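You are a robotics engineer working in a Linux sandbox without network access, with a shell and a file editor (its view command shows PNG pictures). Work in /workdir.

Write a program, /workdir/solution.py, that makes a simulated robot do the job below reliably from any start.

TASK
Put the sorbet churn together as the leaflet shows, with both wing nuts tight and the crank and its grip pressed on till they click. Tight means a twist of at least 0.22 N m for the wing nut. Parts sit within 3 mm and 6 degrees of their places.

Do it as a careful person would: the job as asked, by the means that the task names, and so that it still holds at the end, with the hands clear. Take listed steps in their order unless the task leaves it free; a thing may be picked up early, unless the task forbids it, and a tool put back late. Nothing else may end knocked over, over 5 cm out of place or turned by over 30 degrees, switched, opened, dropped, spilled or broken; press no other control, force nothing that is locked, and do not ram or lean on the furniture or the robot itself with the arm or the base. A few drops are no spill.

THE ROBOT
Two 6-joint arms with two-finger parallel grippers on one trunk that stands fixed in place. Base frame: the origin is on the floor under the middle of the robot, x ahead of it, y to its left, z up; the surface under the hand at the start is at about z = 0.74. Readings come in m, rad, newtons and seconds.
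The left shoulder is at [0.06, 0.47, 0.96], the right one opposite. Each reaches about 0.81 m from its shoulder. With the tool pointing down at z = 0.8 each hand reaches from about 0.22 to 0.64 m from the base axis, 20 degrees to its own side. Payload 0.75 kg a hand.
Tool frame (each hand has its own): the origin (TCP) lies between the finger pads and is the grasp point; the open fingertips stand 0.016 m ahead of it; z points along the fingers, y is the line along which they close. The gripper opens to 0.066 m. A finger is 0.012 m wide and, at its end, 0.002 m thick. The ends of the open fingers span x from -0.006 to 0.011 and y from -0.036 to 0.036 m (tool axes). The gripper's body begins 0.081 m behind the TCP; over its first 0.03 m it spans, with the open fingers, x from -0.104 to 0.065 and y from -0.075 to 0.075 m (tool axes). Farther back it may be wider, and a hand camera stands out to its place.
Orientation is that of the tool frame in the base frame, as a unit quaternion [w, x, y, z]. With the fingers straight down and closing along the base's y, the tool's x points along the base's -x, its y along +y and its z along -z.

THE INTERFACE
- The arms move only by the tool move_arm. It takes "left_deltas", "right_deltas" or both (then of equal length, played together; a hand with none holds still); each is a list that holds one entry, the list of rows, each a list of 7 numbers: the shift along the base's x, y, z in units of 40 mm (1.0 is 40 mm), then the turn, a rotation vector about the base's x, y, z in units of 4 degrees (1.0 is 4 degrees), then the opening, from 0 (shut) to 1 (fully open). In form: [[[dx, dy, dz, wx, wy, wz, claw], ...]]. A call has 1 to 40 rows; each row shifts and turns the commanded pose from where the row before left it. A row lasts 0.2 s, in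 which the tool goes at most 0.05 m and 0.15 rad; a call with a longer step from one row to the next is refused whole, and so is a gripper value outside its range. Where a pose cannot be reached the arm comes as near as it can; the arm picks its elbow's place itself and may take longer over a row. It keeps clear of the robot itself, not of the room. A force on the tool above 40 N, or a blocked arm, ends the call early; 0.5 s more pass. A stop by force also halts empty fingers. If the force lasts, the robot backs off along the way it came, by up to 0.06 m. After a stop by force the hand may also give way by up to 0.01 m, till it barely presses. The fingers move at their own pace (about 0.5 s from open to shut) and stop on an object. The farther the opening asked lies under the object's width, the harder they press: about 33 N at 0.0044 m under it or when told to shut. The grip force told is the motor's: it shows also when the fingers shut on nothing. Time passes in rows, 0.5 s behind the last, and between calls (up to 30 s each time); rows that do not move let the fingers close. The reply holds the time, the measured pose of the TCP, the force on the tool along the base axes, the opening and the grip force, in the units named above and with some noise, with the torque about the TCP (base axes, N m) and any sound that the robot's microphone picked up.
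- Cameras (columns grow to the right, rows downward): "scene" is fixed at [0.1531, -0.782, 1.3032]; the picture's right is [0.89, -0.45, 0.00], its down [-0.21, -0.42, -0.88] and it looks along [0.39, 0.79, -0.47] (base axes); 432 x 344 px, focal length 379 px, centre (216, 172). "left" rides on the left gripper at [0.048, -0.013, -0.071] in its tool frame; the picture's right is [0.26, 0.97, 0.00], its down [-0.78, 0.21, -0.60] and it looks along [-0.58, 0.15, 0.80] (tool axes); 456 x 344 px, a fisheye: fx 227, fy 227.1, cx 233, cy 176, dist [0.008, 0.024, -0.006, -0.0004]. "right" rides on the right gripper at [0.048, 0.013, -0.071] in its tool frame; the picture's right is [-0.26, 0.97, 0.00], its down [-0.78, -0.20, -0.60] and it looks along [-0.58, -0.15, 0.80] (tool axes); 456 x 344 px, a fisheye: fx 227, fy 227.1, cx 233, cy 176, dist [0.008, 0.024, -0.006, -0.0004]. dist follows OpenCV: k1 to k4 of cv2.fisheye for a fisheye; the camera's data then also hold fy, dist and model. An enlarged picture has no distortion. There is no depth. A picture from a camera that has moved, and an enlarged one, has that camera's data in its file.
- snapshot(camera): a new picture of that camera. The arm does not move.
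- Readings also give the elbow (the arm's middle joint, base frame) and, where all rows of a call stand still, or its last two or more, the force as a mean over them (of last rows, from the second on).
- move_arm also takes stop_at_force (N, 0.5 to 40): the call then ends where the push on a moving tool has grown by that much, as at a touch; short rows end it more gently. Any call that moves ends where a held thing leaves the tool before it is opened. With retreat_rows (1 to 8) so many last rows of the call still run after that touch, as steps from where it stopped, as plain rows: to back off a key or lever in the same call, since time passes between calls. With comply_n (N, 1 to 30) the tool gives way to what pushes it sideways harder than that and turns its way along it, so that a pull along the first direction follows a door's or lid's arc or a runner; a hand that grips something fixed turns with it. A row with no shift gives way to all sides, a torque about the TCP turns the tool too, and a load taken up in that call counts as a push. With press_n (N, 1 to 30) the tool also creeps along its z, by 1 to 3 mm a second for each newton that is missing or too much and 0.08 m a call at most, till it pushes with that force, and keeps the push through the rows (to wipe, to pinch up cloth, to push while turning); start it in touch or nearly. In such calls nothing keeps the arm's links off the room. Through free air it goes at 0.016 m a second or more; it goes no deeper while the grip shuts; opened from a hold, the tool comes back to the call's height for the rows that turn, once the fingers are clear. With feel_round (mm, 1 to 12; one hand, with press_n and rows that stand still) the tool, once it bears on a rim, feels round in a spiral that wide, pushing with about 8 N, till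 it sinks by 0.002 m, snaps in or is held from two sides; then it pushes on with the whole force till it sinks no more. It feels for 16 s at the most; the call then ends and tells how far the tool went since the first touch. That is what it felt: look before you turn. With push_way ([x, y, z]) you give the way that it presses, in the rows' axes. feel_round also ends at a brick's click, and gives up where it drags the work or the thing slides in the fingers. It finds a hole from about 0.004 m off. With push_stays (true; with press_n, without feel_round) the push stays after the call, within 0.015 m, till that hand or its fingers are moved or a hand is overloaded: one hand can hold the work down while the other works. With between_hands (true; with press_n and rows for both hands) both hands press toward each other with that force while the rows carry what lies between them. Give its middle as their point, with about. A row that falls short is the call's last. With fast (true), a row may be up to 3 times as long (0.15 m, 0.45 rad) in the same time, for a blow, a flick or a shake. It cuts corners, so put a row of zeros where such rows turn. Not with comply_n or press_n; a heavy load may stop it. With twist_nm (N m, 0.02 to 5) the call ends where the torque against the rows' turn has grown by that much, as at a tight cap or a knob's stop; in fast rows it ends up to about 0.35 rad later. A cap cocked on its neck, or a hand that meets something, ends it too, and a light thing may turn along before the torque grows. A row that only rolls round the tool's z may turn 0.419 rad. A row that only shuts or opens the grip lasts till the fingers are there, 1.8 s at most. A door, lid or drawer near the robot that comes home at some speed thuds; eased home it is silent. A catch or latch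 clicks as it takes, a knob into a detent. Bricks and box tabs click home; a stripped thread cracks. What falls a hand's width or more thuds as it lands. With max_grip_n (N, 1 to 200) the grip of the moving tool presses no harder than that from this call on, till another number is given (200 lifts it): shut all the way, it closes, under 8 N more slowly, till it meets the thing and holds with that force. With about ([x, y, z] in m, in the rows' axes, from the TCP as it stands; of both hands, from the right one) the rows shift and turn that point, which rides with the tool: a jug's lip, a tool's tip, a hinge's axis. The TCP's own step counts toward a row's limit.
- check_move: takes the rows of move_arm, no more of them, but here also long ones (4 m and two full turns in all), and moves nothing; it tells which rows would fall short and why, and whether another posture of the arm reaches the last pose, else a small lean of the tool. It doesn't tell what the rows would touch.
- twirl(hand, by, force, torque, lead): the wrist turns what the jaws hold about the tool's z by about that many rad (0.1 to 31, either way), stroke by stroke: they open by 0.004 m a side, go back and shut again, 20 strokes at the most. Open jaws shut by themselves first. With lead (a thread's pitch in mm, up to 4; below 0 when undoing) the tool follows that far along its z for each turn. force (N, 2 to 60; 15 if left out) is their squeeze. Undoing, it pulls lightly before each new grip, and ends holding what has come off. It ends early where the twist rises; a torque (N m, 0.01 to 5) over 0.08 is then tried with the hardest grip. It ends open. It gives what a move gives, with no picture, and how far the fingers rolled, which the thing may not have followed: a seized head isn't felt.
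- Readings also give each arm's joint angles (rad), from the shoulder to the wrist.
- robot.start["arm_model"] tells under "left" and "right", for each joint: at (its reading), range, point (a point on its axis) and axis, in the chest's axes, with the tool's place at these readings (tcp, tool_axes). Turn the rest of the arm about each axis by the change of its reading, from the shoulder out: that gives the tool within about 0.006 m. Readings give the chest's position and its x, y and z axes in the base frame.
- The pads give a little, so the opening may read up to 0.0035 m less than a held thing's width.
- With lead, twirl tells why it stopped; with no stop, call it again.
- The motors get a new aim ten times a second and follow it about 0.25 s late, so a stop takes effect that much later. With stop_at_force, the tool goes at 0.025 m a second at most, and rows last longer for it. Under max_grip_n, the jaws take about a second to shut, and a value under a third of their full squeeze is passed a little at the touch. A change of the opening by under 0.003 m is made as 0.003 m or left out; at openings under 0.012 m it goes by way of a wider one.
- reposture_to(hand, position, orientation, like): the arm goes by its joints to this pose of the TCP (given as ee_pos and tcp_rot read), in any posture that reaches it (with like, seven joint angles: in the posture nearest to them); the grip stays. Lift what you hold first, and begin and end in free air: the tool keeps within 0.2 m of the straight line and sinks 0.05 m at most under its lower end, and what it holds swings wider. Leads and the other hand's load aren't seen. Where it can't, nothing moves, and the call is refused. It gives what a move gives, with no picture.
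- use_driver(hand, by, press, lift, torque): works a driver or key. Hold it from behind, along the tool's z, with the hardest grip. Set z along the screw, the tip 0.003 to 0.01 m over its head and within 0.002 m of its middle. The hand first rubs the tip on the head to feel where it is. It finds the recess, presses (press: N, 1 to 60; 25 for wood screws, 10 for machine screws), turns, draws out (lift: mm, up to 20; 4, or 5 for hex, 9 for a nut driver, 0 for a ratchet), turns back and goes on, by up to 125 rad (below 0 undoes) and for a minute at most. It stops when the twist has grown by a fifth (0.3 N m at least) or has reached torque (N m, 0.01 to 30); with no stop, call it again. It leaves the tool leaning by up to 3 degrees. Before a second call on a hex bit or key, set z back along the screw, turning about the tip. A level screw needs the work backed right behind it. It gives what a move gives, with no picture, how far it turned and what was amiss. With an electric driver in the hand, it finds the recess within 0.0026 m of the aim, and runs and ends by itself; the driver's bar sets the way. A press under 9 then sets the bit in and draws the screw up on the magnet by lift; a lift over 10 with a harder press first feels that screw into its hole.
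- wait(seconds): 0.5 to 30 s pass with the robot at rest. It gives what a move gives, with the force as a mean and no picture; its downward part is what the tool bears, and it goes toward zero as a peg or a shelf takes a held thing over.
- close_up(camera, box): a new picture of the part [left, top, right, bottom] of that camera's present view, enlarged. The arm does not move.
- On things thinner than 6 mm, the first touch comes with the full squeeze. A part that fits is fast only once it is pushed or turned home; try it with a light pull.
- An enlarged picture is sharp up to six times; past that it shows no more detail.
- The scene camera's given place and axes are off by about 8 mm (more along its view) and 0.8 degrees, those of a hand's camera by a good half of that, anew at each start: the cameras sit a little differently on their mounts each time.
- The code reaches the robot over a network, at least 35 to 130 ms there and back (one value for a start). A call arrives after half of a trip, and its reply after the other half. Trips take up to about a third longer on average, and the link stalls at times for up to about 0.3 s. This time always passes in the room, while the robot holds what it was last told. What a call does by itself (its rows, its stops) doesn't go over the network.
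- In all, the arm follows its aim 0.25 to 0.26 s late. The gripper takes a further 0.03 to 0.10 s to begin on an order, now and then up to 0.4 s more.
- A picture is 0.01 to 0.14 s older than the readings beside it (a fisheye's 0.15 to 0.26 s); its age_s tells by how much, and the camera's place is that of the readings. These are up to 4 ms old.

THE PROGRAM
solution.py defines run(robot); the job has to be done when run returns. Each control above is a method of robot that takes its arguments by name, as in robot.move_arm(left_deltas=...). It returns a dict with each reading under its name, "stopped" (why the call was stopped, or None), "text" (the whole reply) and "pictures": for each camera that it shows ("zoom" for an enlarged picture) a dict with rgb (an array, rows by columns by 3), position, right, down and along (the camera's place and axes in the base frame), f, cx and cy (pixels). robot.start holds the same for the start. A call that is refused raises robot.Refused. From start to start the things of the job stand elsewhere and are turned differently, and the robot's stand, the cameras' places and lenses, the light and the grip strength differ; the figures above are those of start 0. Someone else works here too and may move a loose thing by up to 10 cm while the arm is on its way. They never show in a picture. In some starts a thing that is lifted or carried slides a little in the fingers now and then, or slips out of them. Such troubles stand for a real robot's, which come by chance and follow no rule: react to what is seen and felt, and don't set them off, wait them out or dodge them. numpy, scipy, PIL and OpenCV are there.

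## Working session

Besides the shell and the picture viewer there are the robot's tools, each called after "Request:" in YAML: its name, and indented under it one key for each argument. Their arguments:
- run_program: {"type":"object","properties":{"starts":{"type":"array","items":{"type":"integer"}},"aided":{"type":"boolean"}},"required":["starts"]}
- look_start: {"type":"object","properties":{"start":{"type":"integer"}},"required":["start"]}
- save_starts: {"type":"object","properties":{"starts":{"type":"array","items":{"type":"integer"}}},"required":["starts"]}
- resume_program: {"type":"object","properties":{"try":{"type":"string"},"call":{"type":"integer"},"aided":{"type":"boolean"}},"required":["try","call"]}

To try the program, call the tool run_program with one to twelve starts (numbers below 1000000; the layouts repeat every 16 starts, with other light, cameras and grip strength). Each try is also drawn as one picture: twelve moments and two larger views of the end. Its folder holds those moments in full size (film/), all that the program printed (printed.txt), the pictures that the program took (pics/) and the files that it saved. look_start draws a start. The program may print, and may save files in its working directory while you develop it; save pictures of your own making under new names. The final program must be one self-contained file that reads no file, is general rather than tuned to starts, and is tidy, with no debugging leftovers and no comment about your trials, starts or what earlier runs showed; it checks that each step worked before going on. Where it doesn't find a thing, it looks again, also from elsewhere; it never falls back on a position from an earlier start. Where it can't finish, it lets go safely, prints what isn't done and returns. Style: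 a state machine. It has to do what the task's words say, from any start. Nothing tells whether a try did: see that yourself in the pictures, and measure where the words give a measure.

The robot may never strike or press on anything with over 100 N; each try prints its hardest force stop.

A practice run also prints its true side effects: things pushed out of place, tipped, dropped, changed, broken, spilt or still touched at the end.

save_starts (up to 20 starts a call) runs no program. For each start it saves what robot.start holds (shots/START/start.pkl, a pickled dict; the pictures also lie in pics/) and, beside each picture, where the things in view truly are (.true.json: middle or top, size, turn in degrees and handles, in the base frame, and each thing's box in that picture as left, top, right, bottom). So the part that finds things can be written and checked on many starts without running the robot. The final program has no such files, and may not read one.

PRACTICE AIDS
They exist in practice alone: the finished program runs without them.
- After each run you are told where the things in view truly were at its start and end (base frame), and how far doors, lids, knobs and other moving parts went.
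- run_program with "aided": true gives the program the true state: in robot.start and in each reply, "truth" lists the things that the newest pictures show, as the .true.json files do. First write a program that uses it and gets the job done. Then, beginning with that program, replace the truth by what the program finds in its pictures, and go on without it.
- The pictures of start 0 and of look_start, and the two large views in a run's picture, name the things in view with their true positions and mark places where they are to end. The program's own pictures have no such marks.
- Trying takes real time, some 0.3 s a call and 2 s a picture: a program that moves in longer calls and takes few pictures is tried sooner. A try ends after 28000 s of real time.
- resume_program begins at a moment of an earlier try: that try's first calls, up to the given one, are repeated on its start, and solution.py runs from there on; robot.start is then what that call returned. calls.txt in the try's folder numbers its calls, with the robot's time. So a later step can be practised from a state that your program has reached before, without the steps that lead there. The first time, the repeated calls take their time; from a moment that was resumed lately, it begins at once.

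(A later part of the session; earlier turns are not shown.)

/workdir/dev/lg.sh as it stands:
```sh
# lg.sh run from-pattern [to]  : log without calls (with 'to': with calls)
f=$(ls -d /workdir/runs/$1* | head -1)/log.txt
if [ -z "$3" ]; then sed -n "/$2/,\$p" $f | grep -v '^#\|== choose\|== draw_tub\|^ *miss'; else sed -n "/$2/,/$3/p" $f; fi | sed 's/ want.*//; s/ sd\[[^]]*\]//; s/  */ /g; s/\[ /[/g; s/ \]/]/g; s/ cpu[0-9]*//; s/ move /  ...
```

```bash
cd /workdir; cat src/g_hands.py
```

```text
# ---------------------------------------------------------------------------------------------------- handling

NEARLY, IN_HAND = (4, 4, 1.5, .5, .5, 5), (1.5, 1, 1.5, 2, 4, 3)
SWINGS = sorted(range(-35, 36, 5), key=abs)
AXLE, SPARE = .07, 14 * MM


class Load:
    """A part in a hand: its pose in the tool's frame and its width between the fingers."""

    def __init__(self, part, pose, width):
        self.part, self.pose, self.width = part, pose, width

    def fills(self, gap):
        return max(self.width - 4.5 * MM, .5 * MM) < gap < self.width + 2.5 * MM

    def swung(self, degrees):
        """The poses that the part has if it pivots between the finger pads."""
        return shift(z=.012) @ turn('y', np.array(degrees) * DEG) @ shift(z=-.012) @ self.pose


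class Handler(Bench):
    """Picks parts up, sets them down and draws the tub over the table."""

    def __init__(self, robot):
        super().__init__(robot)
        self.reserved = np.zeros((0, 3))

    def measure(self, part, guesses, spread, pictures, about=None):
        """The pose of a part in pictures, or None. The first guess will do if it fits well; else all are tried."""
        fits, least = [], LEAST_QUALITY[part.name]
        for guess in guesses:
            fits.append(Fit(part.shape, guess, doubt(guess, spread, about), pictures, self.others(part)))
            if fits[0].quality > least + .1:
                break
        fit = max(fits, key=lambda fit: fit.quality)
        return fit.pose if fit.quality > least else None

    def sight(self, arm, part, spread=NEARLY, spins=(0,)):
        """Measures a standing part with one camera."""
        picture = arm.look(move(part.pose, part.shape.points) + self.rng.uniform(-.01, .01, part.shape.points.shape))
        pose = self.measure(part, part.pose @ turn('z', np.array(spins) * DEG), spread, [picture])
        if pose is None:
            raise Lost(part)
        part.put(pose)

    def take(self, arm, part, grasp, width):
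        """Shuts the fingers on a part, after a last look at it."""
        arm.spread = width + OPENING
        arm.claw = min(arm.spread / OPEN, 1.)
        self.travel(arm, inverse(arm.hand, backed(part.pose @ grasp, HOVER)))
        self.sight(arm, part)
        tool = part.pose @ grasp
        tool = nudged(tool, np.r_[0, 0, 0, np.cross(tool[:3, 1], unit(tool[:3, 1] * (1, 1, 0)))])
        tool = raised(tool, max(TABLE + 1.5 * MM - move(tool, FINGER_POINTS)[:, 2].min(), 0))
        part.failed.append((arm.hand, tool))
        for height in (.035, .018, .007):
            arm.reach(raised(tool, height))
        arm.settle(tool, close=.9 * MM)
        if norm(arm.miss(tool)[:3]) > 4 * MM:
            raise Trouble(f'the fingers did not get to the {part.name}')
        arm.grip(0)
        load = Load(part, inv(tool) @ part.pose, width)
        if not load.fills(arm.gap):
            raise Trouble(f'the fingers did not get the {part.name}')
        part.failed.pop()
        arm.load = load

    def pick(self, arm, part, grasp, width, lift):
        self.take(arm, part, grasp, width)
        arm.rise(lift)
        if part.kind.swings:
            self.dangle(arm)
        self.feel(arm)

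    @staticmethod
    def dangle(arm):
        """Slackens the grip by degrees, so that the part swings nearly upright, and tightens it again."""
        for squeeze in (18, 12, 8, 6, 4, 200):
            arm.play(np.array([arm.aim] * 5), max_grip_n=squeeze)
        arm.load.pose = max(arm.load.swung(range(-180, 180)), key=lambda pose: (arm.tool @ pose)[2, 2])

    def feel(self, arm):
        """Measures how a part sits in the fingers, with that hand's camera."""
        load, tool = arm.load, arm.tool
        picture = arm.look(move(tool @ load.swung((-10, 10)), load.part.shape.points).reshape(-1, 3))
        pose = self.measure(load.part, tool @ load.swung(SWINGS), IN_HAND, [picture], tool @ shift(z=.012))
        if pose is not None:
            load.pose = inv(tool) @ pose

    def release(self, arm):
        """Opens the fingers and lifts them off."""
        load = arm.load
        load.part.put(arm.tool @ load.pose)
        arm.grip(arm.spread)
        arm.load = None
        arm.rise(HOVER)

    def set_down(self, arm, pose):
        part = arm.load.part
        self.travel(arm, inverse(arm.hand, raised(pose @ inv(arm.load.pose), HOVER)))
        self.feel(arm)
        tool = pose @ inv(arm.load.pose)
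        for height in (.025, .007):
            arm.reach(raised(tool, height))
        arm.line(raised(tool, -3 * MM))
        self.release(arm)
        part.put(pose)
        self.sight(arm, part)

    def put_back(self, arm):
        """Sets the held part down wherever the hand can."""
        load = arm.load
        places, waste = self.stops(load.part)
        poses = (places[:, None] @ load.part.kind.alike).reshape(-1, 4, 4)
        costs = self.room().cost(arm.hand, poses @ inv(load.pose), load.width + OPENING, HOVER)
        if costs.min(initial=np.inf) == np.inf:
            raise Trouble(f'there is no place to set the {load.part.name} down')
        self.set_down(arm, poses[(costs + np.repeat(waste, len(load.part.kind.alike))).argmin()])

    def stops(self, part):
        """Free places on the table for a part, and a cost for each that favours leaving wide spaces whole."""
        empty = self.bare & (self.room(part).heights < TABLE + MM) & (self.from_reserved(part) > .012)
        free = cv2.distanceTransform(np.uint8(empty), cv2.DIST_L2, 5) * Room.STEP
        reach = np.min([norm(Room.PLACES - shoulder[:2]) for shoulder in SHOULDER.values()], 0)
        poses = []
        for rest in part.kind.usual + [np.eye(4)] * (part.name == 'grip'):
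            outline = thinned(move(rest, part.shape.points) * (1, 1, 0), .008)
            cells = (free > np.ptp(outline, axis=0)[:2].min() / 2 + SPARE) & (reach > .27) & (reach < .68)
            spots = shift(*Room.PLACES[::2, ::2][cells[::2, ::2]].T, TABLE)
            for yaw in np.arange(0, 2 * np.pi if len(part.kind.yaws(rest)) > 1 else .1, np.pi / 6):
                fitting = spots[free.flat[Room.cell(move(spots @ turn('z', yaw), outline))].min(-1) > SPARE]
                while len(fitting):
                    spot = fitting[(free + .05 * reach).flat[Room.cell(fitting[:, :2, 3])].argmin()]
                    poses.append(spot @ turn('z', yaw) @ rest)
                    fitting = fitting[norm((fitting - spot)[:, :2, 3]) > .07]
        poses = np.array(poses).reshape(-1, 4, 4)
        return poses, 8 * np.minimum(free.flat[Room.cell(move(poses, part.shape.middle))], .1)

    # ---- the tub

    def tub_goal(self):
        """Where both arms reach into the tub, and the right hand stands upright over both studs."""
        x = max(self.front + .095, .38)
        reach = min(.5 + (x - .38) / 2, .53)
        way = np.array([x - SHOULDER['right'][0], 0])
        way[1] = np.sqrt(reach ** 2 - way[0] ** 2)
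        now = heading(self.tub.pose[:, 0])
        return shift(*SHOULDER['right'][:2] + way, TABLE) @ turn('z', now + wrap(heading(way) + np.pi / 2 - now, np.pi))

    def tub_is_handy(self):
        studs = move(self.tub.pose, [(k * STUD, 0, 0) for k in both(1)])
        miss = offset(self.tub.pose, self.tub_goal())
        return norm(studs[:, :2] - SHOULDER['right'][:2]).max() < .547 and norm(miss[:2]) < .025 and miss[0] < .015

    def tub_way(self, grip, goal):
        """The poses by which the tub, led by a point of its rim, comes to its goal: it trails like a cart."""
        axle = shift(*-AXLE * unit(grip[:2])) @ turn('z', heading(grip))
        start, end = self.tub.pose @ axle, goal @ axle
        way, first = end[:2, 3] - start[:2, 3], heading(start[:, 0])
        course = first + wrap(heading(way) - first) if norm(way) > .012 else first
        marks = np.array([(*start[:2, 3], first), (*start[:2, 3], course), (*end[:2, 3], course),
                          (*end[:2, 3], course + wrap(heading(end[:, 0]) - course))])
        length = np.r_[0, np.cumsum(norm(np.diff(marks, axis=0) * (1, 1, .16)) + 1e-9)]
        x, y, yaw = (np.interp(np.linspace(0, length[-1], 40), length, column) for column in marks.T)
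        return shift(x, y, TABLE) @ turn('z', yaw) @ inv(axle), length[-1] / 39

    def plan_draw(self):
        """The hand, the grasp and the tub's poses of the pull that brings it nearest to its goal."""
        tub, goal, plans = self.tub, self.tub_goal(), []
        room = Room(self.ground, [tub.skin])
        grasps = (tub.kind.alike[:, None] @ tub.kind.grasps).reshape(-1, 4, 4)
        for hand in HANDS:
            costs = room.cost(hand, tub.pose @ grasps, tub.kind.widths[0] + OPENING, HOVER)
            for grasp, cost in zip(grasps[costs < np.inf], costs[costs < np.inf]):
                poses, step = self.tub_way(grasp[:3, 3], goal)
                q = inverse(hand, poses @ grasp)
                good = within(q, .08) & within(inverse(hand, raised(poses @ grasp, HOVER)), .03)
                done = int(np.cumprod(good & (abs(np.diff(q, axis=0, prepend=q[:1])).max(1) < .2)).sum())
                if done > 3:
                    left = norm(offset(poses[done - 1], goal) * (1, 1, 1, 0, 0, .1))
                    plans.append((left + .35 * step * done + .004 * cost, hand, grasp, poses[:done]))
        if not plans:
            raise Trouble('no hand can draw the tub')
        return min(plans, key=lambda plan: plan[0])[1:]

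    def reserve(self, grasp, poses):
        """Notes the space that the tub and the hand that draws it pass through."""
        goal = self.tub_goal()
        sweep = np.r_[poses, [nudged(poses[-1], k * offset(poses[-1], goal)) for k in np.linspace(0, 1, 20)]]
        tub = thinned(move(inv(self.tub.pose), self.tub.skin), 6 * MM)
        tub[:, 2] = np.where(norm(tub[:, :2]) < .1, 0, .095)
        tools = np.r_[poses @ grasp, backed(poses[[0, -1]] @ grasp, HOVER)]
        self.reserved = np.r_[move(sweep, tub).reshape(-1, 3), move(tools, hand_points(.03)).reshape(-1, 3)]

    def from_reserved(self, part):
        """How far each cell lies from the reserved space, as far as that is low enough to matter to a part."""
        outside = np.ones(Room.CELLS, np.uint8)
        outside.flat[Room.cell(self.reserved[self.reserved[:, 2] < part.skin[:, 2].max() + .015])] = 0
        return cv2.distanceTransform(outside, cv2.DIST_L2, 5) * Room.STEP

    def in_the_way(self):
        return [part for part in self.standing(self.tub)
                if not part.fitted and self.from_reserved(part).flat[Room.cell(part.skin)].min() < SPARE]

    def draw(self, hand, grasp, poses):
        """Draws the tub along in short steps, lifting a little so that it does not tip."""
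        arm, tub = self.use(hand), self.tub
        self.take(arm, tub, grasp, tub.kind.widths[0])
        arm.line(raised(arm.tool, .018))
        marks = list(poses @ grasp)
        for _ in range(110):
            step = arm.miss(marks[0]) * (1, 1, 0, 0, 0, 1)
            length = norm(step * (1, 1, 1, .1, .1, .1))
            if length > (.014 if len(marks) > 1 else .006):
                arm.line(nudged(arm.tool, step * min(1, .014 / length)))
            elif len(marks) > 1:
                marks.pop(0)
            else:
                break
        arm.relax()
        self.release(arm)
        self.find_tub(arm)

    def find_tub(self, arm):
        """Measures the tub anew; what is fitted in it has gone along."""
        (parts, whole), before = self.built(), self.tub.pose
        near = flat(before)
        for distance in (.32, .42, .36):
            self.aim(arm, move(near, whole.middle), distance, np.array([-.4, -.4 * SIDE[arm.hand], 1]))
            picture = arm.look()
            chart = Chart([picture], near[:2, 3] - .25, near[:2, 3] + .25)
            pose = self.spot_tub(whole, chart, self.tub.kind.yaws(np.eye(4)), ON_TABLE, [near]).pose
            pose = max(pose @ self.tub.kind.alike, key=lambda pose: pose[:3, 0] @ near[:3, 0])
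            fit = Fit(whole, pose, doubt(pose, ON_TABLE), [picture, arm.look(move(pose, whole.points))], self.others(*parts))
            if fit.quality > LEAST_QUALITY['tub']:
                for part in parts:
                    part.put(fit.pose @ inv(before) @ part.pose)
                return
        raise Trouble('the tub is not to be seen')
```

```bash
cd /workdir; W=260 sh dev/lg.sh 036_start2 '== screw' '== recover' | tail -75; cat dev/m.py dev/off.py dev/ed.py
```

```text
#712 t910 r n1 d[0 0 0] p[279.8 -40.8 953.1] F[0.1 1.1 -4.0] T0.03 q2.87 gap51.7 
 truth [([0.281 -0.04 0.94] 74.0 0)]
 fit60 #714 nut q0.55 n249 d[0.2 0 -0.6 -0.1 -0.1 -0.2] at[281 -38.3 928.9] y-105.7
#715 t913 r n8 d[0 0 0] p[280.4 -40.4 954] F[3.1 6.2 -0.9] T-0.01 q-0.27 gap51.7 
#716 t915 r n1 d[0 0 0] p[279.8 -40.1 953.8] F[0.2 2.4 0.1] T-0.04 q-0.27 gap19.0 
#717 t919 r {'twist_nm': 0.12} n11 d[0 0 0] p[279.8 -39.4 953.3] F[9.3 17.7 2.1] T0.08 q2.87 gap19.0 
#718 t920 r n1 d[0 0 0] p[279.7 -39.5 953.3] F[8.0 15.3 0.7] T0.05 q2.87 gap52.0 
 truth [([0.281 -0.04 0.939] -106.0 0)]
 fit61 #720 nut q0.54 n247 d[-0.3 0 -0.8 0 0 0.2] at[280.7 -38.3 928] y74.7
#721 t924 r n8 d[0 0 0] p[279.3 -41.2 954.3] F[2.1 3.9 -2.3] T0.02 q-0.28 gap52.0 
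#722 t924 r n1 d[1.2 2.6 -12.9] p[280.5 -39.2 947.4] F[-7.5 -13.7 -4.3] T-0.03 q-0.29 gap52.0  miss[-0.4 -0.5 4.9 0.5 -0.1 -0.5]
#723 t925 r n1 d[-1.1 -1.8 13.5] p[280.1 -39.5 950] F[5.6 12.1 -1.8] T0.04 q-0.28 gap52.0  miss[0 -0.2 2.4 0.2 -0.3 0.1]
#724 t926 r n1 d[0 0 0] p[280 -39.5 950.8] F[9.0 17.2 0.8] T-0.01 q-0.28 gap18.7 
#725 t929 r {'twist_nm': 0.12} n11 d[0 0 0] p[279.9 -39.9 950.4] F[1.5 0.7 -4.5] T0.01 q2.86 gap18.7 
#726 t930 r n1 d[0 0 0] p[279.7 -40.5 951.7] F[-0.6 -2.5 -5.1] T0.02 q2.87 gap51.7 
 truth [([0.281 -0.04 0.938] 74.0 0)]
 fit62 #728 nut q0.56 n249 d[0.3 -0.2 -0.4 -0.1 0 0.2] at[281 -38.5 927.6] y-105.3
#729 t934 r n8 d[0 0 0] p[280.1 -39.7 952.1] F[8.2 16.7 0.8] T0.02 q-0.28 gap51.7 
#730 t935 r n1 d[0 0 0] p[279.9 -39.7 952.2] F[2.2 6.2 0.4] T0.0 q-0.28 gap18.7 
#731 t939 r {'twist_nm': 0.12} n11 d[0 0 0] p[279.8 -40.1 951.7] F[8.1 16.3 0.7] T0.06 q2.86 gap18.7 
#732 t940 r n1 d[0 0 0] p[280.2 -39.9 953.3] F[3.0 5.2 -3.2] T0.02 q2.87 gap51.7 
 truth [([0.281 -0.04 0.938] -106.0 0)]
 fit63 #734 nut q0.54 n249 d[0 -0.1 -0.7 -0.1 -0.1 0.2] at[281 -38.7 926.9] y74.6
#735 t944 r n8 d[0 0 0] p[280.1 -40.5 954.8] F[-1.3 -2.3 -4.7] T0.02 q-0.27 gap51.7 
#736 t945 r n1 d[-0.7 1.3 -14.4] p[281.8 -40 951] F[-3.0 -4.9 1.5] T-0.06 q-0.29 gap51.7  miss[-1.4 -0.1 0.2 0 0.1 -0.4]
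#737 t946 r n1 d[0 0 0] p[280 -39.1 949.9] F[1.9 3.0 6.7] T-0.03 q-0.29 gap18.7 
#738 t949 r {'twist_nm': 0.12} n11 d[0 0 0] p[279.8 -39.8 949.1] F[1.4 2.4 7.9] T-0.01 q2.86 gap18.7 
#739 t950 r n1 d[0 0 0] p[279.9 -39.7 949] F[-3.2 -6.5 0.6] T0.03 q2.87 gap51.7 
 truth [([0.281 -0.039 0.937] 73.0 0)]
 fit64 #741 nut q0.54 n247 d[-0.2 0.5 -0.8 -0.1 0 -0.6] at[280.8 -38.2 926] y-106.9
#742 t954 r n8 d[0 0 0] p[280.5 -38.9 948.4] F[-4.2 -7.3 -0.3] T0.07 q-0.25 gap51.7 
#743 t954 r n1 d[0 0 0] p[280.1 -38.7 948.4] F[1.6 1.1 4.6] T0.01 q-0.26 gap18.7 
#744 t958 r {'twist_nm': 0.12} n11 d[0 0 0] p[280 -40 947.7] F[-2.5 -4.8 3.7] T0.05 q2.86 gap18.7 
#745 t960 r n1 d[0 0 0] p[280.4 -39 947.5] F[-0.1 -1.6 2.5] T0.01 q2.87 gap51.7 
 truth [([0.281 -0.039 0.937] -106.0 0)]
 fit65 #747 nut q0.53 n247 d[0.1 -0.1 -0.5 -0.1 0 -0.4] at[280.9 -38.3 925.5] y74.5
#748 t963 r n8 d[0 0 0] p[280.5 -39.5 947.2] F[-5.8 -9.5 -1.8] T0.0 q-0.28 gap51.7 
#749 t964 r n1 d[0 0 0] p[279.6 -39.5 947.2] F[-5.4 -8.8 1.1] T0.0 q-0.28 gap19.0 
#750 t968 r {'twist_nm': 0.12} n11 d[0 0 0] p[279.9 -39.4 946.7] F[2.3 5.0 3.8] T0.07 q2.86 gap19.0 
#751 t969 r n1 d[0 0 0] p[280.4 -38.3 946.6] F[2.3 4.0 2.9] T0.02 q2.87 gap52.0 
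 truth [([0.281 -0.039 0.936] 74.0 0)]
 fit66 #753 nut q0.54 n249 d[0 0.1 -0.5 0 0 0.4] at[280.9 -38.3 925] y-105.2
#754 t973 r n8 d[0 0 0] p[278.6 -39.9 946.4] F[-5.5 -7.9 -2.7] T0.0 q-0.28 gap52.0 
#755 t974 r n1 d[4.5 1.2 12.5] p[282.7 -38.3 950.2] F[-2.3 -3.3 -5.8] T-0.03 q-0.29 gap52.0  miss[-2.4 -1.3 -0.9 -0.3 0.1 0]
#756 t974 r n1 d[-4.5 -1.8 -0.6] p[282.2 -39.8 949.4] F[9.6 16.5 0.2] T0.04 q-0.29 gap52.0  miss[-1.9 0.2 -0.1 -0.1 0 0.1]
#757 t975 r n1 d[-2.2 -0.2 -0.2] p[279.8 -38.6 949.7] F[6.8 14.3 -1.0] T0.02 q-0.28 gap52.0  miss[0.5 -1 -0.4 -0.1 0 0.1]
#758 t977 r n1 d[0 0 0] p[280 -38.9 949.7] F[7.7 13.8 -0.7] T0.02 q-0.28 gap18.7 
#759 t980 r {'twist_nm': 0.12} n11 d[0 0 0] p[279.6 -40.2 949.3] F[6.0 8.7 0.1] T0.01 q2.87 gap18.7 
#760 t981 r n1 d[0 0 0] p[279.2 -40.1 949.5] F[3.7 6.3 -3.0] T0.0 q2.88 gap51.7 
 truth [([0.281 -0.039 0.935] -106.0 0)]
 fit67 #762 nut q0.53 n245 d[0 -0.1 -0.6 0.1 0 0.1] at[280.9 -38.3 924.4] y74.5
#763 t984 r n8 d[0 0 0] p[278.5 -39.9 950] F[2.7 6.1 -2.2] T0.04 q-0.28 gap51.7 
#764 t985 r n1 d[3.5 -0.1 -2.9] p[279.4 -39.3 950.2] F[4.8 9.0 0.4] T-0.01 q-0.28 gap51.7  miss[0.8 -0.4 -1.6 -0.1 0 -0.3]
#765 t986 r n1 d[0 0 0] p[279.9 -39.4 950.2] F[3.1 6.1 0.7] T-0.03 q-0.28 gap18.7 
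#766 t990 r {'twist_nm': 0.12} n11 d[0 0 0] p[280.3 -39.9 949.9] F[2.6 8.1 5.7] T-0.23 q1.79 gap17.5 ['stopped in row 8 (right hand): the torque grew by the amount asked; the commanded pose is now the measured one']
#767 t990 r n1 d[0 0 0] p[280.5 -39.3 949.8] F[4.0 8.1 3.1] T0.01 q1.76 gap51.5 
#768 t991 r n1 d[0.4 0.7 14.6] p[280.1 -40.5 958.1] F[-3.5 -4.6 -6.0] T0.01 q1.76 gap51.5  miss[0.3 1.2 1.7 0.6 -0.4 0]
 truth [([0.281 -0.039 0.935] 157.0 0)]
 fit68 #770 nut q0.55 n239 d[-0.4 0.7 0 0 -0.3 21.1] at[280.5 -37.6 924.4] y-23.1
#771 t995 r n9 d[0 0 0] p[281.3 -40.2 966.4] F[-6.2 -13.9 -3.4] T-0.02 q-1.71 gap51.5 
#772 t996 r n2 d[-3 1.6 -19.1] p[279.9 -37.3 946.1] F[6.0 9.7 2.3] T-0.01 q-1.72 gap51.5  miss[0 -1.6 2.6 0.6 0.1 -0.4]
#773 t997 r n1 d[1.7 -2.5 2.6] p[278.8 -38.5 940.4] F[9.6 18.1 -0.4] T0.03 q-1.72 gap51.5  miss[1.1 -0.4 8.3 0.6 -0.3 -0.4]
#774 t998 r n1 d[1.4 0.1 9.7] p[278.6 -39.3 946.8] F[2.8 5.4 -4.3] T0.03 q-1.72 gap51.5  miss[1.3 0.4 1.9 0.2 -0.1 -0.2]
#775 t999 r n1 d[0 0 0] p[278.6 -39 947.5] F[4.5 10.7 0.0] T0.01 q-1.72 gap18.7 
#776 t1006 r {'twist_nm': 0.34} n40 d[0 0 0] p[280.2 -39.9 948.6] F[4.4 8.1 6.4] T0.05 q-1.11 gap18.0 ['stopped in row 24 (right hand): the torque grew by the amount asked; the commanded pose is now the measured one']
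#777 t1007 r n1 d[0 0 0] p[280.1 -40.1 948.7] F[-3.3 -4.9 -1.3] T0.0 q-1.11 gap52.0 
#778 t1008 r n1 d[-0.1 -0.2 10] p[279.4 -40.8 951.9] F[-2.7 -5.0 -5.5] T0.0 q-1.11 gap52.0  miss[0.7 0.7 6.8 0.4 -0.2 0]
 truth [([0.281 -0.039 0.935] 152.0 0)]
#779 t1010 r n6 d[-0.5 -0.9 55] p[279.9 -41.2 1001.5] F[1.7 2.2 -7.3] T0.01 q-1.10 gap52.0  miss[-0.6 0.3 5.4 0.7 -0.4 0.1]
== check #779
 fit69 #781 whole q0.38 n366 d[0.6 2.9 -0.3 1.4 -0.4 -0] at[377.5 -93.8 739.4] y148.6
 fit70 #782 whole q0.33 n341 d[-1.1 4.2 4.1 0.5 0.3 0.6] at[375.7 -92.5 743.9] y149.2
 fit71 #782 nut q0.26 n366 d[-0.5 1.5 -0.9 0.6 0.5 7.4] at[280.8 -36.7 922.3] y-54.0
 fit72 #782 nut q0.26 n367 d[0.6 0.8 -2.2 -0.1 -0.8 8.6] at[281.1 -36.8 922.2] y-49.3
== recover #782
import cv2,numpy as np,glob,sys
ims=[];run=sys.argv[1]
for n in map(int,sys.argv[2:]):
    im=cv2.imread(glob.glob(f'/workdir/runs/{run}*/fits/{n:03d}_*.jpg')[0])
    for k in range(0,im.shape[1],456): ims.append(cv2.putText(im[:,k:k+456].copy(),str(n),(3,14),0,.5,(0,255,255)))
cols=min(len(ims),3 if len(ims) in(5,6,9) else 4);ims+=[ims[0]*0]*(-len(ims)%cols)
cv2.imwrite('/workdir/v/a.png',np.vstack([np.hstack(ims[i:i+cols]) for i in range(0,len(ims),cols)]))
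# offline: load checkpoints
import pickle,sys,os
exec(open('/workdir/dev/prog.py').read())
np.set_printoptions(precision=1, suppress=True, linewidth=200)
def fmt(v): return np.r_[v[:3]/MM,v[3:]/DEG]
class _U(pickle.Unpickler):
    def persistent_load(s,k): return None if k=='robot' else KINDS[k[1:]] if k[0]=='K' else SHAPES.get(k[1:],FINGER) if k[0]=='S' else globals()[k[1:]]
def ck(t,n): return _U(open(f'/workdir/runs/{t}/ck/{n}.pkl','rb')).load()
def top(chart):
    tot=0;w=1e-3
    for p,uv,we in chart.views(0): tot=tot+remap(p.rgb,uv)*we[...,None];w=w+we
    return (tot/w[...,None]).astype(np.uint8)
def dump(t,n):
    name,guess,cov,pose,ps,others,a,k=pickle.load(open(f'/workdir/runs/{t}/fits/{n:03d}.pkl','rb'))
    pics=[]
    for rgb,f,lens,centre,P,fing,*rest in ps:
        p=Picture(dict(rgb=rgb,f=f,dist=lens,cx=centre[0]+.5,cy=centre[1]+.5),1);p.pose=P
        p.fingers=[(BODY if i==4 else FINGER,m) for i,m in enumerate(fing)]
        if rest: p.slack=rest[0]
        pics.append(p)
    return name,guess,cov,pose,pics,[(SHAPES[n],m) for n,m in others]
def draw(pic,items,scale=1,others=()):
    im=cv2.resize(pic.rgb,None,fx=scale,fy=scale,interpolation=cv2.INTER_CUBIC)
    for i,(s,M) in enumerate(items):
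        for u in (pic.outline(s,M,[a for j,a in enumerate(items) if j!=i]+list(others),3000)[1]+.5)*scale-.5: cv2.circle(im,(int(u[0]*16),int(u[1]*16)),10,(255,0,255),-1,cv2.LINE_AA,4)
    return im
def sheet(ims,cols=3,f='/workdir/v/a.png'):
    h,w=max(i.shape[0] for i in ims),max(i.shape[1] for i in ims)
    ims=[cv2.copyMakeBorder(i,0,h-i.shape[0],0,w-i.shape[1],0) for i in ims];ims+=[ims[0]*0]*(-len(ims)%cols)
    cv2.imwrite(f,np.vstack([np.hstack(ims[i:i+cols]) for i in range(0,len(ims),cols)])[...,::-1])
_l0=Lost.__init__
Lost.__init__=lambda s,p,*a: Trouble.__init__(s,p) if isinstance(p,str) else _l0(s,p,*a)
def sub(f,a,b,n=1):
    f=f if '/' in f else [x for x in __import__('glob').glob('/workdir/src/*.py') if x.split('/')[-1][0]==f][0]
    s=open(f).read(); assert a in s,(f,a); open(f,'w').write(s.replace(a,b,n))
def between(f,a,b,new):
    f=[x for x in __import__('glob').glob('/workdir/src/*.py') if x.split('/')[-1][0]==f][0]
    s=open(f).read(); i=s.index(a); j=s.index(b,i+1) if b else len(s); open(f,'w').write(s[:i]+new+s[j:])
```

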